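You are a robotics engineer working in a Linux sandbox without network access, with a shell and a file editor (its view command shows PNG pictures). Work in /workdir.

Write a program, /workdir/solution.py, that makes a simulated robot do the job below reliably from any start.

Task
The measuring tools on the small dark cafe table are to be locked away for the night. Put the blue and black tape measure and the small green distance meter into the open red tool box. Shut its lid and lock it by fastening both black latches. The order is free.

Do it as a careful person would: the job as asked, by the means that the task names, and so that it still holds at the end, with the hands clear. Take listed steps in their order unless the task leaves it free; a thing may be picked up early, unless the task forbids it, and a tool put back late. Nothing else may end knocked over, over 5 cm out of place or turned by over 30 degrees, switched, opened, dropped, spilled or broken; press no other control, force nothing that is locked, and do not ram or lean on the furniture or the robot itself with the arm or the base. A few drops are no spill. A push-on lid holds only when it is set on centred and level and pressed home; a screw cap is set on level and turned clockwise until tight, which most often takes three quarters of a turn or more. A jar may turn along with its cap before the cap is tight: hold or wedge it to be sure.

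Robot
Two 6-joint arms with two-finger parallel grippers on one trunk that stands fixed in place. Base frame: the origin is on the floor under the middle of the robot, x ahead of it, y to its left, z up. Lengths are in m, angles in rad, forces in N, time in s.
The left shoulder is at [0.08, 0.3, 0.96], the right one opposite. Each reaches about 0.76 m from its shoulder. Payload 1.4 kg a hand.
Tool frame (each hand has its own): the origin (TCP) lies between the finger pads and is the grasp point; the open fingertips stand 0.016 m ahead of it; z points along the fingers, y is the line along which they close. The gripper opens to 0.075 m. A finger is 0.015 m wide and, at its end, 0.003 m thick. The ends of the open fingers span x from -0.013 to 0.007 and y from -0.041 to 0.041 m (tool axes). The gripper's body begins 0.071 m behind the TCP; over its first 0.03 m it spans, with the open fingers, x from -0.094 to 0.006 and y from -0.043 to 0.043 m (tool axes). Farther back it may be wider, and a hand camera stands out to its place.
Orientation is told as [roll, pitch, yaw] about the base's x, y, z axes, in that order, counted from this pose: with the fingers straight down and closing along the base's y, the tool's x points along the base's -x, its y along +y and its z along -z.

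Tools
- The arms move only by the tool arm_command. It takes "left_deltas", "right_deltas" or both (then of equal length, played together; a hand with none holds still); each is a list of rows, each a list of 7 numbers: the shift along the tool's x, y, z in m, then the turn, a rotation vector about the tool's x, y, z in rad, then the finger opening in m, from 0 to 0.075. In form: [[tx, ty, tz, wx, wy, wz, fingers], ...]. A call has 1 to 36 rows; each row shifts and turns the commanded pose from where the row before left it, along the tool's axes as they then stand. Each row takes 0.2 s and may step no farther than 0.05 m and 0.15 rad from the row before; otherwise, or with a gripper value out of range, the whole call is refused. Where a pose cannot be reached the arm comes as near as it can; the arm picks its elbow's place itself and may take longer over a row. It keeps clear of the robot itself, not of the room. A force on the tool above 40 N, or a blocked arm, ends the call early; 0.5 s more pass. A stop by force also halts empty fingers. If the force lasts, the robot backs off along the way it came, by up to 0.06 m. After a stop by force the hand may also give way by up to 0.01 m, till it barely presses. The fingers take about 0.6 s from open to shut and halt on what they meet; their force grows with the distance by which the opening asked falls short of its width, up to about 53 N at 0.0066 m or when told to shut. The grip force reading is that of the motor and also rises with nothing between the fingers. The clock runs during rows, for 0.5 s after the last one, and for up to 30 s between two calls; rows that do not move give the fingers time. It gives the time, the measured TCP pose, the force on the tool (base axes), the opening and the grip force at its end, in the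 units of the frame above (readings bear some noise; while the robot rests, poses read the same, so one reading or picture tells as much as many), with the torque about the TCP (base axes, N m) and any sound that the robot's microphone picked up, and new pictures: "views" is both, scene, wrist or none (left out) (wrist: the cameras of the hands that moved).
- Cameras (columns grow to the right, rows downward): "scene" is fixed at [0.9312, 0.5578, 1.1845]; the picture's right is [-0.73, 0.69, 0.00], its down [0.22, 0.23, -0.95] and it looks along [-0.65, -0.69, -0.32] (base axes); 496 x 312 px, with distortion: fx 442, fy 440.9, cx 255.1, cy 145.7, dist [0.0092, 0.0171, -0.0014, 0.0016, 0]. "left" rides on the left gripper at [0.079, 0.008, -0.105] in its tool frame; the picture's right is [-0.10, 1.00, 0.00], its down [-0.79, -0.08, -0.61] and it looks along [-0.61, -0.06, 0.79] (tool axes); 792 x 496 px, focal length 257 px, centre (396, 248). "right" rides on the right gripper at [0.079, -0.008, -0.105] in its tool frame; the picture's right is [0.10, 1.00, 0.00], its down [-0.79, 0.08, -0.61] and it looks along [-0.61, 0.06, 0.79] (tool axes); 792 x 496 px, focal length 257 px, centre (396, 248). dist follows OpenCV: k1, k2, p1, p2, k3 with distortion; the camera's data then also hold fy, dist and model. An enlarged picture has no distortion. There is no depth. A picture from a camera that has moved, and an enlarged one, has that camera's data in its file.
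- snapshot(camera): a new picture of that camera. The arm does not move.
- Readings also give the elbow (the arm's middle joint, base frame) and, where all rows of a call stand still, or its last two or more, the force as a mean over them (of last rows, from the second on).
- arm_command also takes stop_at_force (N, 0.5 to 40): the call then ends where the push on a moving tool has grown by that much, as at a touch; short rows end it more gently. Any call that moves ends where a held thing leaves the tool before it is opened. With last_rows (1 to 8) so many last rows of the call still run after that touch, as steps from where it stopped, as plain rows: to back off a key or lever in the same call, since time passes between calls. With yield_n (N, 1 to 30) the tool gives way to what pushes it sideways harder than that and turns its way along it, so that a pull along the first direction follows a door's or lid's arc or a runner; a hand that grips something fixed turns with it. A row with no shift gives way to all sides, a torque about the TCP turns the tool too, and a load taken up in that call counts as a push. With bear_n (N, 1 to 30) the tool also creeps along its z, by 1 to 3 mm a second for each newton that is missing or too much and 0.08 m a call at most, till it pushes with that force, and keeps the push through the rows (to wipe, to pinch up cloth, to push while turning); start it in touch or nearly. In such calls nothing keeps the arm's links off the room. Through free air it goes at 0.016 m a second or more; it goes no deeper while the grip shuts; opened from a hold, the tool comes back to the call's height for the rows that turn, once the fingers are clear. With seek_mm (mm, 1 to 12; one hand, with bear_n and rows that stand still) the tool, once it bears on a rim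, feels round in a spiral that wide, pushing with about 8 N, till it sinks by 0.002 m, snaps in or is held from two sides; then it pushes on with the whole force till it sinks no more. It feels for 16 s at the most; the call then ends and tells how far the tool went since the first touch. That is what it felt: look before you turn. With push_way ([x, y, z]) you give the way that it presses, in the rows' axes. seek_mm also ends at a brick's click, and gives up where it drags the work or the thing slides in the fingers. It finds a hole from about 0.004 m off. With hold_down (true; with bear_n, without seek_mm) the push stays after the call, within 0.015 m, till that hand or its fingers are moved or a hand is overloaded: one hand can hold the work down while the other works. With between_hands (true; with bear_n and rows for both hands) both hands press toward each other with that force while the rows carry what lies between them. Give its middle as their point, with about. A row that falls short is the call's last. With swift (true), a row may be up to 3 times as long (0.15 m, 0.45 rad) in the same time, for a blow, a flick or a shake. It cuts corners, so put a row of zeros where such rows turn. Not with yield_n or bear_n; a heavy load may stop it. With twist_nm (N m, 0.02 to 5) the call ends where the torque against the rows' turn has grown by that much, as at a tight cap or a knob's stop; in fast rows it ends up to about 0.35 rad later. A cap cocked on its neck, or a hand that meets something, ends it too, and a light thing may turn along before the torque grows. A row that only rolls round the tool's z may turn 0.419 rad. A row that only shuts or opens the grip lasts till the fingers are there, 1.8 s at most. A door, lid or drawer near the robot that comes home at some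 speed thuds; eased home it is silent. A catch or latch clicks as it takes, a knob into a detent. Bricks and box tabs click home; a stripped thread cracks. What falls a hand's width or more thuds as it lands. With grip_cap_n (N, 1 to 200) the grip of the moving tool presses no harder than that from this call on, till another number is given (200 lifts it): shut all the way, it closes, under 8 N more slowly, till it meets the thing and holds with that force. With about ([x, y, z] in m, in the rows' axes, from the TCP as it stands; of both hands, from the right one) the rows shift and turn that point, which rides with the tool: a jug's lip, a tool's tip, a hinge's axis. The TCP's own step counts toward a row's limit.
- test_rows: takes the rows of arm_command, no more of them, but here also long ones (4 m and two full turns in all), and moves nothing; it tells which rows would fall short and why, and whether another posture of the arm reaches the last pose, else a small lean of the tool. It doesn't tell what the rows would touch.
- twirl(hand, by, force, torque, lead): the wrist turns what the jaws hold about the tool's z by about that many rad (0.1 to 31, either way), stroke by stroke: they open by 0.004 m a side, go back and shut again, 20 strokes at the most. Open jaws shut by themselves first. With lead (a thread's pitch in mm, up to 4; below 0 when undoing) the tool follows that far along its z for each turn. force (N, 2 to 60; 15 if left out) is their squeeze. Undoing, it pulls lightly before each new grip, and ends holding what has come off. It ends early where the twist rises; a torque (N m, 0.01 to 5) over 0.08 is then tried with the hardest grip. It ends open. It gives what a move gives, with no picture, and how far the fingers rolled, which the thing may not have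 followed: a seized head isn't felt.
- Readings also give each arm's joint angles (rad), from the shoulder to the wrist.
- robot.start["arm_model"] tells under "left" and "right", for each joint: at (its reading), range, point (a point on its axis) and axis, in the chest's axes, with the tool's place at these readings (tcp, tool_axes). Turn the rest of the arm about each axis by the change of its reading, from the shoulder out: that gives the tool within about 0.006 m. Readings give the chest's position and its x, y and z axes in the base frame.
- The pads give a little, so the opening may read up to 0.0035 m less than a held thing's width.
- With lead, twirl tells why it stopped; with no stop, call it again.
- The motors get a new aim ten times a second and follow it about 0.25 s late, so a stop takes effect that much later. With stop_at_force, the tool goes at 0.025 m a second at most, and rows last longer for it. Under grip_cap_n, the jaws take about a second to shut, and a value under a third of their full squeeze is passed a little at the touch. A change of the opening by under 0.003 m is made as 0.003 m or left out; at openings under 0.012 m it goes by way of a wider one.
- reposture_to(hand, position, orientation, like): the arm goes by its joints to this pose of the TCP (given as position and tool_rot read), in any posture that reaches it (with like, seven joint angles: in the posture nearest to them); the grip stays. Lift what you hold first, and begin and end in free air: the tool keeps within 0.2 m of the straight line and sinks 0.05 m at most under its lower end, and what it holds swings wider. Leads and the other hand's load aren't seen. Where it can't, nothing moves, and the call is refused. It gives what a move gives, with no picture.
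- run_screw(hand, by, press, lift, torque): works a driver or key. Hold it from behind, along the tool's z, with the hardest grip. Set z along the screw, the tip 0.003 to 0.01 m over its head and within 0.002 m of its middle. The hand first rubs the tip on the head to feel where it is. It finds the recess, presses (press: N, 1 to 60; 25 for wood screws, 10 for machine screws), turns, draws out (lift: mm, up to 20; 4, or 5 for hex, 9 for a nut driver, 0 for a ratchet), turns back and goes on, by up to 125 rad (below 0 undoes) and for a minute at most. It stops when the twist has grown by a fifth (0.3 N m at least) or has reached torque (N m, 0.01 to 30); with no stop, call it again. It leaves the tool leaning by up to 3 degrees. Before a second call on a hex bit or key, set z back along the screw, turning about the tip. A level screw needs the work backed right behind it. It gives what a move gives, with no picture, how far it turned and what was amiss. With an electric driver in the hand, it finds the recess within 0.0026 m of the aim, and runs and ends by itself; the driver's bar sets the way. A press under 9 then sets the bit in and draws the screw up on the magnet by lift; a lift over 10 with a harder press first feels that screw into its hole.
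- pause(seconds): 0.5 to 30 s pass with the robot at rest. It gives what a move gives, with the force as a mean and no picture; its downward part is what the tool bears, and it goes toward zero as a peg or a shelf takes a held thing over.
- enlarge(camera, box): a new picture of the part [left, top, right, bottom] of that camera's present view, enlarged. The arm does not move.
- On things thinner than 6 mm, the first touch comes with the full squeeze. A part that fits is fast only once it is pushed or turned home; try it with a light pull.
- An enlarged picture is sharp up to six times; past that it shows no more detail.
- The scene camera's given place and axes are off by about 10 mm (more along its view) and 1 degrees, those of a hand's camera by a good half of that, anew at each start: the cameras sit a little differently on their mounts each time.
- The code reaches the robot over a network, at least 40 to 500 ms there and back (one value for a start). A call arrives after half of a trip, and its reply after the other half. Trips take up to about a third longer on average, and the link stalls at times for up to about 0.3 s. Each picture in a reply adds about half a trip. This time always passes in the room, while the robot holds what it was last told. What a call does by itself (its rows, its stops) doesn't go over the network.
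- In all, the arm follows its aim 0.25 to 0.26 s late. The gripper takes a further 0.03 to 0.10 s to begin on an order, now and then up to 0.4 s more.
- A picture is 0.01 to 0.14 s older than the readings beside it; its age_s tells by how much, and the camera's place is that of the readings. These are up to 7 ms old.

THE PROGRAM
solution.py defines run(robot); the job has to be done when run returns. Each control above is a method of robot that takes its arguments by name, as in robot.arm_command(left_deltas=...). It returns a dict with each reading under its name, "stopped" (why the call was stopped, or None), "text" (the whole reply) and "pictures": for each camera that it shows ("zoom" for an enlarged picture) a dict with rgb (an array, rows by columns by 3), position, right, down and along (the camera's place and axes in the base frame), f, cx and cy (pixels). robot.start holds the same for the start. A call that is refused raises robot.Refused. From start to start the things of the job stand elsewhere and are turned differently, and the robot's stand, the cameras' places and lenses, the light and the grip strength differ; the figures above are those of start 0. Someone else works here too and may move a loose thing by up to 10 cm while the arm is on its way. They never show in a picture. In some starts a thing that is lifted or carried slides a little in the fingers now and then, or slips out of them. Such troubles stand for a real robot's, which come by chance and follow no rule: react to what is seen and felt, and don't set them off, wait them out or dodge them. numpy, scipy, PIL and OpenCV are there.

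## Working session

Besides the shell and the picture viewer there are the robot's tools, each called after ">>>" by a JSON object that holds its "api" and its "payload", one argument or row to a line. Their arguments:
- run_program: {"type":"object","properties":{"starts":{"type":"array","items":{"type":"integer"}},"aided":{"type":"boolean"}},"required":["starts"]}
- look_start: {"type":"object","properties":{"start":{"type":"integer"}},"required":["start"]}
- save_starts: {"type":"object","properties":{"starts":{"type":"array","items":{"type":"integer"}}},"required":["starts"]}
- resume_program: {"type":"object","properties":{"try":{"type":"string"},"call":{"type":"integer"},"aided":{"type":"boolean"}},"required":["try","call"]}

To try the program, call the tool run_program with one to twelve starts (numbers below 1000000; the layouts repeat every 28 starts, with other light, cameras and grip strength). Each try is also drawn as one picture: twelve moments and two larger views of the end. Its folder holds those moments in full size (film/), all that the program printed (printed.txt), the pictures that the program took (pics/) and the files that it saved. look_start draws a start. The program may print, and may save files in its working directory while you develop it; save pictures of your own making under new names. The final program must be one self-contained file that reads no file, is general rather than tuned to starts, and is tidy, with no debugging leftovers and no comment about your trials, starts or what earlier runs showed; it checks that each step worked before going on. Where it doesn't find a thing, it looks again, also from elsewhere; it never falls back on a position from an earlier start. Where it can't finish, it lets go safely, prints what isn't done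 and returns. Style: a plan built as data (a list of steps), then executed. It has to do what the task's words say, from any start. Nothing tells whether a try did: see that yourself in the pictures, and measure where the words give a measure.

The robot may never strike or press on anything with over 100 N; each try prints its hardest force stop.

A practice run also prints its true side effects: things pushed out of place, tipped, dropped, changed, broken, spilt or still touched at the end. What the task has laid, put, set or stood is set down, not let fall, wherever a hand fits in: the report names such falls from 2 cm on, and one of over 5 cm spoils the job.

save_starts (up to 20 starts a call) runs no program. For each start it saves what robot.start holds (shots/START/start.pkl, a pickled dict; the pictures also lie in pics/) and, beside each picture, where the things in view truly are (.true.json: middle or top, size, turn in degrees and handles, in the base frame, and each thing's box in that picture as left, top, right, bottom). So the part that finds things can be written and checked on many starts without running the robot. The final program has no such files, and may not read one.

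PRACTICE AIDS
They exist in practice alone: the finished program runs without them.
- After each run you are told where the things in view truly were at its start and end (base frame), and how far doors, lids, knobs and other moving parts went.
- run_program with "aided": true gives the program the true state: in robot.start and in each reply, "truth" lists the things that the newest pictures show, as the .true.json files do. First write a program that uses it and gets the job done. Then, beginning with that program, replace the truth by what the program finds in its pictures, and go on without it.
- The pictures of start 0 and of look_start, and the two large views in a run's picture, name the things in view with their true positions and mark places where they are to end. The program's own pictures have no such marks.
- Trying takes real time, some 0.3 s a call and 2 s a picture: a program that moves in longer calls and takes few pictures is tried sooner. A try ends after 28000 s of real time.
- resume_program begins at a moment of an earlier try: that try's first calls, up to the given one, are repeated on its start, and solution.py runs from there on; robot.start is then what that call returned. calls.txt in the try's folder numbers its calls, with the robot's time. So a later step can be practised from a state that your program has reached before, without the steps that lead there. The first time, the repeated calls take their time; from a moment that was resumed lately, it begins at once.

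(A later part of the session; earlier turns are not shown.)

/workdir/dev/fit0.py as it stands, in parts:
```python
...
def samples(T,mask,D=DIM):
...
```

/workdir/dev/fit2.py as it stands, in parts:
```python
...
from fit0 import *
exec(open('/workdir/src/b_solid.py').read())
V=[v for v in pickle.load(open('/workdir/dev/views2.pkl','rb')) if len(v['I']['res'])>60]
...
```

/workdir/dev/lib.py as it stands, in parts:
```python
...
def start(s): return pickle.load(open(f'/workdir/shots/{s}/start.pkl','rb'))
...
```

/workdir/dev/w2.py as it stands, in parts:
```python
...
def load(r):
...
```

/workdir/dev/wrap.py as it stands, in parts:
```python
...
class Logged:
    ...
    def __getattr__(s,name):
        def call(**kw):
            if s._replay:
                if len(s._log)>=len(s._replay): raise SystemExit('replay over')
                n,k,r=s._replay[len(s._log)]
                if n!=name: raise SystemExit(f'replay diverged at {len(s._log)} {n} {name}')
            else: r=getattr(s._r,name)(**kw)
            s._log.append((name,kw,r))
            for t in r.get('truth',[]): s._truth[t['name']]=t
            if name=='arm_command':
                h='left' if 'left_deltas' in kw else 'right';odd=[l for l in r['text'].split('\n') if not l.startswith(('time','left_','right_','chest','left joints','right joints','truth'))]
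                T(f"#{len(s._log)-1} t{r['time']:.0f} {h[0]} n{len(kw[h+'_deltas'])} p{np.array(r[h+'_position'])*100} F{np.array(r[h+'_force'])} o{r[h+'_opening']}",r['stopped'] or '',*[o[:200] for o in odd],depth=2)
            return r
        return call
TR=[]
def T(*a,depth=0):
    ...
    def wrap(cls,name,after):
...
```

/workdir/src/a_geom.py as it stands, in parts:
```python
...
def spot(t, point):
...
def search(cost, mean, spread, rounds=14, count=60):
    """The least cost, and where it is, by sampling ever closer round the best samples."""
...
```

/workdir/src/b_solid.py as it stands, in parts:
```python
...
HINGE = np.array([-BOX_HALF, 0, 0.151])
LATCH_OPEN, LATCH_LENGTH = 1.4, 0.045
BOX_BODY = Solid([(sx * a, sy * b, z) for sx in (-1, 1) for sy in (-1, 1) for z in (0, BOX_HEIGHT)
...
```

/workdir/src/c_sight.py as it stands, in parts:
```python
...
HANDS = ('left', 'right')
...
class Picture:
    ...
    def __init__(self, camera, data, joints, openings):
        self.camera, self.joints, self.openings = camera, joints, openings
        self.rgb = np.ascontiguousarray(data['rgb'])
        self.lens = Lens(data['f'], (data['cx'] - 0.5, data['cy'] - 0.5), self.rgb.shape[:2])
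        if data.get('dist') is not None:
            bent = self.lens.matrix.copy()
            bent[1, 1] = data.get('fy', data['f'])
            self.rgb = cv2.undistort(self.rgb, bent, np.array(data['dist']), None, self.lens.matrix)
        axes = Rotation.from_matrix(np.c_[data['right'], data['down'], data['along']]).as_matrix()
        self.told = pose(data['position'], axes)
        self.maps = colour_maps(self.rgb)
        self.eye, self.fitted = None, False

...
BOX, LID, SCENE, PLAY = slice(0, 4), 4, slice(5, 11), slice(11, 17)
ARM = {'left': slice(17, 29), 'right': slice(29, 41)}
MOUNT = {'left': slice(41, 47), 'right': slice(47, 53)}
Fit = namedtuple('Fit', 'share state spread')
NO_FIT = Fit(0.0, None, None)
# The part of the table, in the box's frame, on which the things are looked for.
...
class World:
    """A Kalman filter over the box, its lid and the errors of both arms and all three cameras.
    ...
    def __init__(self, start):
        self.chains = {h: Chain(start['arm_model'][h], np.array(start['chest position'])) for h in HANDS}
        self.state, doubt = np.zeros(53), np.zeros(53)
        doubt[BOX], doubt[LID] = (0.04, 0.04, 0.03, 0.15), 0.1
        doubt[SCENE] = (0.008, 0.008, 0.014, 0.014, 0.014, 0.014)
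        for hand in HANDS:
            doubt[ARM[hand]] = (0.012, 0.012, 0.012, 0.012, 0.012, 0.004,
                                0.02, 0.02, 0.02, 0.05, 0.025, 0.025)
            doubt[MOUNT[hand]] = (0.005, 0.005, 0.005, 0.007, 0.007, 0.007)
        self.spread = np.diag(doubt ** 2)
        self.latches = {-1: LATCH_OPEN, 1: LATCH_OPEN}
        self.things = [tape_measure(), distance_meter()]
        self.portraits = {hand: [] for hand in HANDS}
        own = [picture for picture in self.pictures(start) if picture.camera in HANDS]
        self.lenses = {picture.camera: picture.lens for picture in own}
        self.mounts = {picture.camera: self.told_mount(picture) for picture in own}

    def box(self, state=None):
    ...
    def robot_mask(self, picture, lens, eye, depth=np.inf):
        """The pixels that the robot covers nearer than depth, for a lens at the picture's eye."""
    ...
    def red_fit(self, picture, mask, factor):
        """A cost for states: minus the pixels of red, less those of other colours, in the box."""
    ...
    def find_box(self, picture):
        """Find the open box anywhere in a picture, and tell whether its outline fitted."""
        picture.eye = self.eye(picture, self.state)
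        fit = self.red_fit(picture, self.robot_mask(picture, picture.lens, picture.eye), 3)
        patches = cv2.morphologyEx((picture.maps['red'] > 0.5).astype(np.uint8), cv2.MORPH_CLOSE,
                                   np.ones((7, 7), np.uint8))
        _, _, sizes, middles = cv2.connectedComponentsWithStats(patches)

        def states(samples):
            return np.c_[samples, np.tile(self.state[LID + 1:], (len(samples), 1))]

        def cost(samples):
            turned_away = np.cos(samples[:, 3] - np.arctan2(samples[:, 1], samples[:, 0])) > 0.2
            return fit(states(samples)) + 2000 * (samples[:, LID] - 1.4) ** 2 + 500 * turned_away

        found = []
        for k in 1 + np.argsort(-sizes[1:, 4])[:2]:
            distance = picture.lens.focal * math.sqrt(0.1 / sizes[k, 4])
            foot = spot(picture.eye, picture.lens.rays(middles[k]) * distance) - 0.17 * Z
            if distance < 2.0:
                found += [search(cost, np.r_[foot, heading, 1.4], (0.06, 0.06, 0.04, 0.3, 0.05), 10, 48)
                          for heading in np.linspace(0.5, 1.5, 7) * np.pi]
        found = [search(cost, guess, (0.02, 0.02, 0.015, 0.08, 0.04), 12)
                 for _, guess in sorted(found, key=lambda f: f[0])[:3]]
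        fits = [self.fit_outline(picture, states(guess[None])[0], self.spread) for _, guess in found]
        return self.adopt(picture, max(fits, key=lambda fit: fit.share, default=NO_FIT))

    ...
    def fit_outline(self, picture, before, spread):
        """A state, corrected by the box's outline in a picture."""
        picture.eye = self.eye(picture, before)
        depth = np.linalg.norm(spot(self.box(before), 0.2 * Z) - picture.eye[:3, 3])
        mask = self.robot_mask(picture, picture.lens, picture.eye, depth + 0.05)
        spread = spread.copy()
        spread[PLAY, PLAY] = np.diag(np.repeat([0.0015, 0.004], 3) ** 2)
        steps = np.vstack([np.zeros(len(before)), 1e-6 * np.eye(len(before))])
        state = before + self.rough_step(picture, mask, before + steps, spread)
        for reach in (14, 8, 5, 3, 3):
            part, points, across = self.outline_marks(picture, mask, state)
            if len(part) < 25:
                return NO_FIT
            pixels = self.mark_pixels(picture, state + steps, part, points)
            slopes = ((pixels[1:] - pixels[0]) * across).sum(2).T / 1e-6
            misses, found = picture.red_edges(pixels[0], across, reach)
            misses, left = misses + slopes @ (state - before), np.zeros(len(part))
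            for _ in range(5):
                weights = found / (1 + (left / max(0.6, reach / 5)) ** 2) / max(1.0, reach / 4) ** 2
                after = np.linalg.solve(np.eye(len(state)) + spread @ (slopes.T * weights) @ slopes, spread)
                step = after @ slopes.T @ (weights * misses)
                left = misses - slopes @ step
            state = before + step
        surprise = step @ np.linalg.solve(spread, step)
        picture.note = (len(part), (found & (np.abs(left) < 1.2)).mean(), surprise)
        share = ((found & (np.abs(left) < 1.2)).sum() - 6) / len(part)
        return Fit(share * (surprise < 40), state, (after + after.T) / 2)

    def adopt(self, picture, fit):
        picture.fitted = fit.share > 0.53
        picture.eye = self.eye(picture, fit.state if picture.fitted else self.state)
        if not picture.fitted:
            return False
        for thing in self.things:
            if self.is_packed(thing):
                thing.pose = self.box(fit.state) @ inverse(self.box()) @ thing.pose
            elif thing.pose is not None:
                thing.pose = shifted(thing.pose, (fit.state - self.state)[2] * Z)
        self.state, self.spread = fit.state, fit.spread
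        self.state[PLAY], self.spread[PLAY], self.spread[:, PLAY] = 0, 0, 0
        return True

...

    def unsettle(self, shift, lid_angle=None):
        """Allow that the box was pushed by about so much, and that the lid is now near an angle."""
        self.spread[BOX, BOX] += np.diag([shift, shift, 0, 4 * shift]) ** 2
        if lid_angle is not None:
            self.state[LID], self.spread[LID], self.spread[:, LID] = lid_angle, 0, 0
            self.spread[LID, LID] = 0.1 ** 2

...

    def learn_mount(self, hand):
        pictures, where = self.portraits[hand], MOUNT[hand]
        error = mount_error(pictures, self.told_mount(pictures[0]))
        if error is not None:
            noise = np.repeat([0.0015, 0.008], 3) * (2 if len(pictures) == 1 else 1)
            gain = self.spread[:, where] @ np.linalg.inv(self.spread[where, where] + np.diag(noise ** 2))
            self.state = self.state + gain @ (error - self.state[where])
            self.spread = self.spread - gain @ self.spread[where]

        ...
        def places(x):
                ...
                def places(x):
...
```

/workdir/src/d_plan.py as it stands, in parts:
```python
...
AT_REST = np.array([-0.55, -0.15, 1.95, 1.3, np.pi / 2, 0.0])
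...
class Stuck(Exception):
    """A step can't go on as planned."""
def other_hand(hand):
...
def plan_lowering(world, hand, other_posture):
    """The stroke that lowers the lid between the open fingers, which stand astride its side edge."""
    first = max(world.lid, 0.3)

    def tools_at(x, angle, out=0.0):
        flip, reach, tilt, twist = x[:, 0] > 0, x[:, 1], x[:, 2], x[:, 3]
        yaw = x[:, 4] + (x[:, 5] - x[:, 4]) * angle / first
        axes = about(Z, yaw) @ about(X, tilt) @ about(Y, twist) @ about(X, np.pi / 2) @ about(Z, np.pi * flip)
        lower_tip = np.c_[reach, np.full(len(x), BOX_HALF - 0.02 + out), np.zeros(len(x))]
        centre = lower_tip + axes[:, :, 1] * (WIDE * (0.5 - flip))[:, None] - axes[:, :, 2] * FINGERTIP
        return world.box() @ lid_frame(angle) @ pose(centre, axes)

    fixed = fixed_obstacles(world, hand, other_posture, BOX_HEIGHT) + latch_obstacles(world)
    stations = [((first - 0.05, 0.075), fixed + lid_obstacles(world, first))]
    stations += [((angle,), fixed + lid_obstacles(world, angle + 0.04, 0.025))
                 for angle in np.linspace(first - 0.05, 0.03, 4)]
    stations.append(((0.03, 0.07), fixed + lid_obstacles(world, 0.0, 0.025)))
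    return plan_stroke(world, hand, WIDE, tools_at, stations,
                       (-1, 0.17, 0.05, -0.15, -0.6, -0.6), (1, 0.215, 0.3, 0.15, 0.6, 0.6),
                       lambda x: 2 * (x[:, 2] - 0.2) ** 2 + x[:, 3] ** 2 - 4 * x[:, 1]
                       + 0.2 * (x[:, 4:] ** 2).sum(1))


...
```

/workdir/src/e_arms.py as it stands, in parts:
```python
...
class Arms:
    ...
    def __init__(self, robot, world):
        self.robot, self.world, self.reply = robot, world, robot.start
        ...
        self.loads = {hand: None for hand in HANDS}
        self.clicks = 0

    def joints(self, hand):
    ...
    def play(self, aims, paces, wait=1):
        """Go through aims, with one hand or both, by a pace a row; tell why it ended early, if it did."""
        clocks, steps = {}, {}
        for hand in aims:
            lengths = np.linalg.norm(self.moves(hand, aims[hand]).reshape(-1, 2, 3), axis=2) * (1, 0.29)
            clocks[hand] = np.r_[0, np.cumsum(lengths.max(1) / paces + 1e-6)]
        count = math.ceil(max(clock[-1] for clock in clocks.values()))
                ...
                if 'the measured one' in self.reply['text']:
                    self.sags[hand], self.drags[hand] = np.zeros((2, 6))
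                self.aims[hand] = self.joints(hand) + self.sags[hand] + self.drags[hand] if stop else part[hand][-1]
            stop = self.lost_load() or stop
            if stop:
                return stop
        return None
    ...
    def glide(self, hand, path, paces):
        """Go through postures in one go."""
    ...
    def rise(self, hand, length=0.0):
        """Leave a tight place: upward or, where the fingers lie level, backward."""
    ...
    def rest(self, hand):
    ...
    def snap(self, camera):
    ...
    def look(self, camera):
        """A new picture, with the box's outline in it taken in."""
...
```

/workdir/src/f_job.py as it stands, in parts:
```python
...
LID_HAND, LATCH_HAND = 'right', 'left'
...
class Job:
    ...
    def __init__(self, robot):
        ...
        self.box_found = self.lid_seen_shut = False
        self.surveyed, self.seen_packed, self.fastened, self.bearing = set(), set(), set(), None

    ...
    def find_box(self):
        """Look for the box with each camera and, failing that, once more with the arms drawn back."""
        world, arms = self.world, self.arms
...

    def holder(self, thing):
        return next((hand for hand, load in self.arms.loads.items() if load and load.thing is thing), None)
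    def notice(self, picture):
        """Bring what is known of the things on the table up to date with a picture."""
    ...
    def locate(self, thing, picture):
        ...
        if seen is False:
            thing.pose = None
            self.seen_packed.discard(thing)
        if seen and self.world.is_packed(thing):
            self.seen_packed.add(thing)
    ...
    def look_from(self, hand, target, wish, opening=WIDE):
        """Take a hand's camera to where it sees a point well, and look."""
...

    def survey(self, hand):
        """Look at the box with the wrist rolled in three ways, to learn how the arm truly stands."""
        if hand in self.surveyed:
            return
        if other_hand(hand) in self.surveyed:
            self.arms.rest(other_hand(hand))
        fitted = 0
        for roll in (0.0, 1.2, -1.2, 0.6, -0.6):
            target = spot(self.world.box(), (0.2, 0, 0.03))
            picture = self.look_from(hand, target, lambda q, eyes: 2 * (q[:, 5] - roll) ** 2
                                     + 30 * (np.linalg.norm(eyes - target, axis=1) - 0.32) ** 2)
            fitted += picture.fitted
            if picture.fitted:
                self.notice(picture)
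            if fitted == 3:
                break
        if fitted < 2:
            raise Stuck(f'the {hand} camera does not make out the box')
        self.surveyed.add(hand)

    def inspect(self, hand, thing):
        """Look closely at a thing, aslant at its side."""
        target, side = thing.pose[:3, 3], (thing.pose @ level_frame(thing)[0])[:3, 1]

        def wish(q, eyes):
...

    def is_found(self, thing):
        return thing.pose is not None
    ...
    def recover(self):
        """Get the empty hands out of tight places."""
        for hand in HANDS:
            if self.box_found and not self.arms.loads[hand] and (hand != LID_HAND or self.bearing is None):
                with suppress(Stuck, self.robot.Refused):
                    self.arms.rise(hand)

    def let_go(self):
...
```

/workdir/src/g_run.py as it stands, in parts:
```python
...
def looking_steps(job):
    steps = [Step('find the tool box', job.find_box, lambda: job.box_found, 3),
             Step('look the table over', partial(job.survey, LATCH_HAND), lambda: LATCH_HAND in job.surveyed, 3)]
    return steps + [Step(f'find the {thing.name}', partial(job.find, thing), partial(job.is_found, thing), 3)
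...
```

```bash
cd /workdir/dev && cat /tmp/a.txt /tmp/b.txt | grep -E "^01" | cut -c1-220; cat sm.py; cat tr.sh; python3 -c "
from lib import *
W=World(start(0));print(W.chains['left'].limits.T,W.chains['right'].limits.T)
print([ (t['name'],t.get('centre')) for t in pickle.load(open('/workdir/runs/014_start8/log.pkl','rb'))[0][2]['truth'] if 'red' in t['name']])"
```

```text
013_start4 lT:129,0.97,2(2,1) lT:151,0.95,2(2,1) lT:137,1.00,1(1) rT:127,0.92,1(245) rT:115,0.94,9() rF:27,0.67,0() rT:164,0.96,7(354,243)
013_start9 lT:132,0.95,2(2) lT:147,0.99,1(2,1) lT:149,0.99,2(2,1) rT:132,0.88,3(1,1) rT:99,0.97,1(2,3) rT:57,0.79,0(2,1)
014_start0 lT:94,1.00,5(3) lT:113,1.00,2(2,1) lT:146,1.00,3(2) rT:97,0.78,2(3) rT:94,0.86,5(3) rF:28,0.68,0(2,3)
014_start1 lT:126,0.96,9(2,2) lT:89,1.00,5(1,2) lT:209,0.95,8(2,4) rT:101,0.78,1(1) rT:98,0.87,5(0,1) rT:55,0.69,1(1,2)
014_start2 lT:151,0.88,5(0,2) lT:109,1.00,3(2,1) lT:178,0.98,3(1,1) rT:142,0.92,3(1,1) rT:142,0.99,3(1,2) rT:40,0.90,1(1,1)
014_start3 lT:109,0.96,2(2,3) lT:104,1.00,1(2,1) lT:161,0.95,1(3,2) rT:127,0.81,8(2,2) rT:117,0.91,1(1,1) rT:29,0.76,1(1,3)
014_start5 lT:168,0.96,3(2) lT:171,0.96,5(2,1) lT:134,0.99,1(2,2) rT:163,0.85,1() rT:103,0.97,4(1,3) rT:30,0.87,2(1,1)
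014_start6 lT:112,0.96,1(2) lT:108,1.00,1(1,1) lT:163,0.97,6(2,1) rT:107,0.86,2(309) rT:110,0.96,2(1) rF:26,0.73,0(1) rT:127,0.85,3(308,1)
014_start7 lT:121,0.98,1(3,1) lT:144,0.97,3(3,1) lT:139,0.99,0(1) rT:145,0.97,4() rT:102,0.81,7(313) rT:55,0.78,3()
014_start8 lT:94,0.96,2(2,2) lT:69,1.00,2(2,1) lT:124,1.00,3(9,1) lT:84,1.00,3(2,1) lT:112,0.99,1(1,3)
import sys,re,glob
import numpy as np
for d in sorted(glob.glob(f'/workdir/runs/{sys.argv[1]}*'),key=lambda d:int(d.split('start')[1])):
    try: L=open(d+'/trace.txt').read().split('\n')
    except FileNotFoundError: continue
    out=[];k='';lat=[];ge=[];plans=[]
    for l in L:
        m=re.match(r'#(\d+)',l);k=m.group(1) if m else k;l=re.sub(' +',' ',l).strip()
        if l.startswith('latch'):
            n=re.findall(r'-?[\d.]+',l.split('[')[1]);lat.append(f"{'' if 'True' in l else '?'}{float(n[2]):.1f}/{l.split()[-1]}")
        elif l.startswith('plan_'): plans.append(l[5]+l[6]+l.split()[1]+(l.split()[4][0]+('>' if 'None' not in l else '') if 'transfer' in l else ''))
        elif l.startswith(('PRINT','Trace','File')) and 'Both tools' not in l or 'Error' in l: out.append(f'#{k} {l[:110]}')
        elif l.startswith('#') and re.search('stopped|reach|heard: (?!click|thud <shut_lid)',l): out.append(re.sub(r' p\[.*?\]','',l)[:170])
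        elif l.startswith(('confirm','discover')):
            e=re.search(r'err \[(.*?)\] (-?\d+)',l);big=e and (np.abs(np.array(e.group(1).split(),float)).max()>6 or abs(int(e.group(2)))>6)
            if int(k or 0)>10 and(' False' in l or big or l.startswith('discover')): out.append(f'#{k} {l[:100]}')
        e=re.search(r' e\[(.*?)\]',l)
        if e: ge.append(np.abs(np.array(e.group(1).split(),float)).max())
    print(d.split('/')[-1],'calls',k,L[-2],' '.join(plans),'| latch',' '.join(lat),'| maxe',max(ge,default=0))
    for o in out[:int(sys.argv[2]) if len(sys.argv)>2 else 10]: print('    ',o)
# compact trace
sed -e 's/ p\[[^]]*\]//' -e 's/ F\[[^]]*\] o/ o/' -e 's/ box \[.*//' -e 's/  */ /g' -e 's/stopped in row [0-9]*/STOP/g' $1/trace.txt | cut -c1-${2:-130}
[[-2.58 -1.54  0.03 -1.54  0.03 -2.06]
 [ 3.02  2.06  3.05  1.54  3.11  2.06]] [[-2.58 -1.54  0.03 -1.54  0.03 -2.06]
 [ 3.02  2.06  3.05  1.54  3.11  2.06]]
[('red tool box lid', [0.58, -0.127, 1.009]), ('red tool box first latch', [0.442, 0.113, 0.863]), ('red tool box second latch', [0.34, 0.011, 0.863]), ('red tool box', [0.495, -0.042, 0.81])]
```

```bash
cd /workdir && python3 - <<'EOF'
import re
def sub(f,a,b,n=1):
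    s=open(f).read();assert s.count(a)>=1,(f,a);open(f,'w').write(s.replace(a,b) if n==0 else s.replace(a,b,n))
c='src/c_sight.py'
sub(c,"self.eye, self.fitted = None, False","self.eye, self.fitted, self.at_odds = None, False, False")
sub(c,"Fit = namedtuple('Fit', 'share state spread')\nNO_FIT = Fit(0.0, None, None)","Fit = namedtuple('Fit', 'share marks surprise state spread')\nNO_FIT = Fit(0.0, 0, 0.0, None, None)")
sub(c,"        self.spread = np.diag(doubt ** 2)\n","        self.spread, self.first_doubt = np.diag(doubt ** 2), doubt\n")
sub(c,"return Fit(share * (surprise < 40), state, (after + after.T) / 2)","return Fit(share * (surprise < 40), len(part), surprise, state, (after + after.T) / 2)")
sub(c,"""        picture.fitted = fit.share > 0.53
""","""        picture.fitted = fit.share > 0.53
        picture.at_odds = fit.marks > 60 and (not picture.fitted or fit.surprise > 15)
""")
s=open(c).read()
a=s.index("    def unsettle(self");b=s.index("    def learn_mount")
s=s[:a]+'''    def unsettled(self, shift, lid_angle=None, lid_doubt=0.1):
        """State and spread if the box was pushed by about so much, and the lid is now near an angle."""
        state, spread = self.state.copy(), self.spread.copy()
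        spread[BOX, BOX] += np.diag([shift, shift, 0, 4.5 * shift]) ** 2
        if lid_angle is not None:
            state[LID], spread[LID], spread[:, LID] = lid_angle, 0, 0
            spread[LID, LID] = lid_doubt ** 2
        return state, spread

    def unsettle(self, shift, lid_angle=None):
        self.state, self.spread = self.unsettled(shift, lid_angle)

    def forget_arm(self, hand):
        self.portraits[hand] = []
        for where in (ARM[hand], MOUNT[hand]):
            self.state[where], self.spread[where], self.spread[:, where] = 0, 0, 0
            self.spread[where, where] = np.diag(self.first_doubt[where] ** 2)

    def learn(self, picture):
        """Take in a picture; where the box isn't as expected, allow that it or its lid was moved."""
        hand = picture.camera
        if hand in HANDS and picture.openings[hand] > WIDE - 0.001 and len(self.portraits[hand]) < 3:
            self.portraits[hand].append(picture)
            if len(self.portraits[hand]) in (1, 3):
                self.learn_mount(hand)
        fit = self.fit_outline(picture, self.state, self.spread)
        for shift, lid_angle in ((0.005, LID_OPEN * (self.lid < LID_OPEN / 2)), (0.04, self.lid)):
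            if fit.share < 0.72 and fit is not NO_FIT:
                other = self.fit_outline(picture, *self.unsettled(shift, lid_angle, 0.3))
                fit = other if other.share > max(fit.share + 0.15, 0.6) else fit
        return self.adopt(picture, fit)

'''+s[b:]
s=s.replace("2000 * (samples[:, LID] - 1.4) ** 2","2000 * (samples[:, LID] - LID_OPEN) ** 2").replace("np.r_[foot, heading, 1.4]","np.r_[foot, heading, LID_OPEN]")
open(c,'w').write(s)
sub('src/b_solid.py',"LATCH_OPEN, LATCH_LENGTH = 1.4, 0.045","LID_OPEN, LATCH_OPEN, LATCH_LENGTH = 1.36, 1.4, 0.045")
e='src/e_arms.py'
sub(e,"        self.clicks = 0\n","        self.clicks, self.surveyed = 0, set()\n")
sub(e,"""        clocks, steps = {}, {}
        for hand in aims:
""","""        clocks, steps = {}, {}
        aims = {hand: np.clip(aims[hand], *(self.world.chains[hand].limits + (0.015, -0.015)).T) for hand in aims}
        for hand in aims:
""")
sub(e,"""                    self.sags[hand], self.drags[hand] = np.zeros((2, 6))
""","""                    self.sags[hand], self.drags[hand] = np.zeros((2, 6))
                    self.surveyed.discard(hand)
                    self.world.unsettle(0.005)
""")
f='src/f_job.py'
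s=open(f).read()
s=s.replace("self.surveyed, self.seen_packed, self.fastened, self.bearing = set(), set(), set(), None","self.seen_packed, self.fastened, self.bearing = set(), set(), None")
a=s.index('        """Look for the box with each camera');b=s.index("    def holder")
s=s[:a]+'''        """Look for the box with each camera and, failing that, draw the arms back for the next try."""
        for camera in ('scene',) + HANDS:
            picture = self.arms.snap(camera)
            self.box_found = self.world.find_box(picture)
            if self.box_found:
                self.notice(picture)
                return
        for hand in HANDS:
            self.arms.glide(hand, [AT_REST], 0.03)

'''+s[b:]
a=s.index('    def survey');b=s.index("    def inspect(")
s=s[:a]+'''    def survey(self, hand):
        """Look at the box with the wrist rolled in turn, till three pictures agree on how the arm stands."""
        world, arms, agreeing = self.world, self.arms, 0
        if self.is_surveyed(hand):
            return
        if self.is_surveyed(other_hand(hand)):
            arms.rest(other_hand(hand))
        for roll in (0.0, 1.2, -1.2, 0.6, -0.6) * 2:
            target = spot(world.box(), (0.2, 0, 0.03))
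            picture = self.look_from(hand, target, lambda q, eyes: 2 * (q[:, 5] - roll) ** 2
                                     + 30 * (np.linalg.norm(eyes - target, axis=1) - 0.32) ** 2)
            if picture.at_odds:
                agreeing = 0
                world.forget_arm(hand)
                world.learn(picture)
            if picture.fitted:
                agreeing += 1
                self.notice(picture)
            if agreeing == 3:
                arms.surveyed.add(hand)
                return
        raise Stuck(f'the {hand} camera does not make out the box')

'''+s[b:]
s=s.replace("""    def is_found(self, thing):""","""    def is_surveyed(self, hand):
        return hand in self.arms.surveyed

    def is_found(self, thing):""")
s=s.replace('''        """Get the empty hands out of tight places."""
        for hand in HANDS:
            if self.box_found and not self.arms.loads[hand] and (hand != LID_HAND or self.bearing is None):
                with suppress(Stuck, self.robot.Refused):
                    self.arms.rise(hand)
''','''        """Get the empty hands out of tight places, and look how the box now stands."""
        if not self.box_found:
            return
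        for hand in HANDS:
            if not self.arms.loads[hand] and (hand != LID_HAND or self.bearing is None):
                with suppress(Stuck, self.robot.Refused):
                    self.arms.rise(hand)
        self.arms.look('scene')
''')
s=s.replace("""            thing.pose = None
            raise Stuck(f'the fingers missed""","""            thing.pose = None
            arms.surveyed.discard(hand)
            raise Stuck(f'the fingers missed""")
open(f,'w').write(s)
sub('src/g_run.py',"lambda: LATCH_HAND in job.surveyed","partial(job.is_surveyed, LATCH_HAND)")
sub('src/d_plan.py',"for angle in np.linspace(first - 0.05, 0.03, 4)]","for angle in np.linspace(first - 0.05, 0.03, 6)]")
EOF
grep -n "surveyed" src/*.py; cat solution.py; cat dev/u7.py | head -40
```

```text
src/e_arms.py:23:        self.clicks, self.surveyed = 0, set()
src/e_arms.py:83:                    self.surveyed.discard(hand)
src/f_job.py:65:        if self.is_surveyed(hand):
src/f_job.py:67:        if self.is_surveyed(other_hand(hand)):
src/f_job.py:81:                arms.surveyed.add(hand)
src/f_job.py:171:            arms.surveyed.discard(hand)
src/f_job.py:339:    def is_surveyed(self, hand):
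src/f_job.py:340:        return hand in self.arms.surveyed
src/g_run.py:10:             Step('look the table over', partial(job.survey, LATCH_HAND), partial(job.is_surveyed, LATCH_HAND), 3)]
exec(open('/workdir/dev/lib.py').read());exec(open('/workdir/dev/wrap.py').read())
main=run
def run(robot): logged_run(robot,main)
from u6 import *
seen=set()
for s in range(28):
    W=ideal(s);c=tuple(W.state[:2])
    if c in seen: continue
    seen.add(c);h='right';arm=W.arm(h)
    W.state[LID]=0;f=plan_bearing(W,h,AT_REST);Q=np.array([arm.solve(f(z)) for z in(.05,0)]);print(s,'   bear',arm.slack(Q),(inverse(W.box())@f(0))[:3,2:].T.ravel(),Q[1])
    for F in((10,0,-28),(20,0,-26)):
        q=W.chains[h].straining(Q[1],W.box()[:3,:3]@F);print('      ',q,arm.slack(q),spot(inverse(W.box())@arm.forward(q),(0,0,.016)))
```

```bash
cd /workdir && python3 - <<'EOF'
def sub(f,a,b):
    s=open(f).read();assert s.count(a)==1,(f,a);open(f,'w').write(s.replace(a,b))
sub('src/c_sight.py',"""                fit = other if other.share > max(fit.share + 0.15, 0.6) else fit
""","""                if other.share > max(fit.share + 0.15, 0.6) and self.covers_better(picture, other, fit):
                    fit = other
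""")
sub('src/c_sight.py',"""    def learn(self, picture):""","""    def covers_better(self, picture, one, other):
        cost = self.red_fit(picture, self.robot_mask(picture, picture.lens, picture.eye), 4)
        return np.less(*cost(np.array([one.state, other.state])))

    def learn(self, picture):""")
sub('dev/wrap.py',"""            for t in r.get('truth',[]): s._truth[t['name']]=t
""","""            for t in r.get('truth',[]):
                o=s._truth.get(t['name']);s._truth[t['name']]=t
                if o and t['name'] in('tape measure','laser distance meter','red tool box') and 'left_position' in r:
                    d=np.subtract(t['centre'],o['centre']);dy=(t['yaw']-o['yaw']+90)%180-90
                    if (np.linalg.norm(d)>.008 or abs(dy)>6) and min(np.linalg.norm(np.subtract(t['centre'],r[h+'_position'])) for h in HANDS)>.045: T('MOVED',t['name'],(d*1000).round(),round(dy))
""")
sub('dev/sm.py',"('PRINT','Trace','File')","('PRINT','Trace','File','MOVED')")
sub('dev/sm.py',"if int(k or 0)>10 and(' False' in l or big or l.startswith('discover')):","if int(k or 0)>2 and(big and ' True' in l or l.startswith('discover') and ' True' in l and int(k)>8):")
sub('dev/sm.py',"        e=re.search(r' e\\[","        if 'survey' in l and ' look ' in l: sv+=l.split()[2][0] if 'True' in l else l.split()[2][0].upper()\n        e=re.search(r' e\\[")
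sub('dev/sm.py',"out=[];k='';","out=[];sv='';k='';")
sub('dev/sm.py',"L[-2],' '.join(plans)","L[-2],sv,' '.join(plans)")
EOF
python3 dev/sm.py 014 2 | cut -c1-200 | head -12
```

```text
014_start0 calls 109 cpu 33 lllrrr tr0.42r sh0.95 tr0.54r pa0.46 | latch -2.2/0.1 -3.0/0.0 1.5/0.0 1.0/0.1 1.2/0.0 1.5/0.0 | maxe 12.0
014_start1 calls 111 cpu 34 lllrrr tr0.33r sh1.00 tr0.62l pa0.55 | latch 11.9/13.2 -2.5/0.1 1.7/0.1 20.9/18.4 2.5/0.1 2.1/0.1 | maxe 19.0
     #22 confirm d right True [ 0.84 3681.73] at [260. -74. 14.] up2 err [ 1. -7. 0.] -0
     #62 confirm d left True [ 0.94 5884.42] at [-26. -8. 20.] up2 err [ 7. -2. 0.] -0
014_start2 calls 159 cpu 49 lllrrr tr0.68r> st0.10 tr0.34r sh1.40 tr1.01l> st0.09 tr0.34r pa0.31 | latch 29.9/26.9 -1.4/0.0 1.9/0.0 23.2/19.2 -0.1/0.1 2.5/0.1 | maxe 30.0
     #90 confirm t right True [ 0.92 263.82] at [303. -62. 33.] up2 err [ 7. 9. -2.] 1
     #104 confirm t right True [ 0.88 1431.42] at [-16. 54. 39.] up2 err [-7. 4. 0.] 5
014_start3 calls 117 cpu 37 lllrrr tr0.20l tr0.35r sh1.44 tr1.02r pa0.43 | latch -3.2/0.1 -3.4/0.0 1.5/0.0 -0.1/0.1 1.2/0.0 1.7/0.0 | maxe 16.0
     #19 t42 l n4 F[-0.1 -0.3 2.7] o0.0611 left hand out of reach, approached as far as the arm can: row 3 (row 3: joint 6 at its end (1 is at the shoulder); short by 0.009 m 
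     #19 PRINT put the tape measure into the box: the left arm stopped: out of reach
014_start5 calls 107 cpu 32 lllrrr tr0.36r sh0.88 tr0.54r pa0.38 | latch 20.0/18.2 -2.4/0.1 1.9/0.1 -0.7/0.1 -0.4/0.0 1.5/0.0 | maxe 11.0
     #15 confirm t right True [ 0.75 738.5 ] at [192. -35. 34.] up2 err [0. 2. 1.] 7
```

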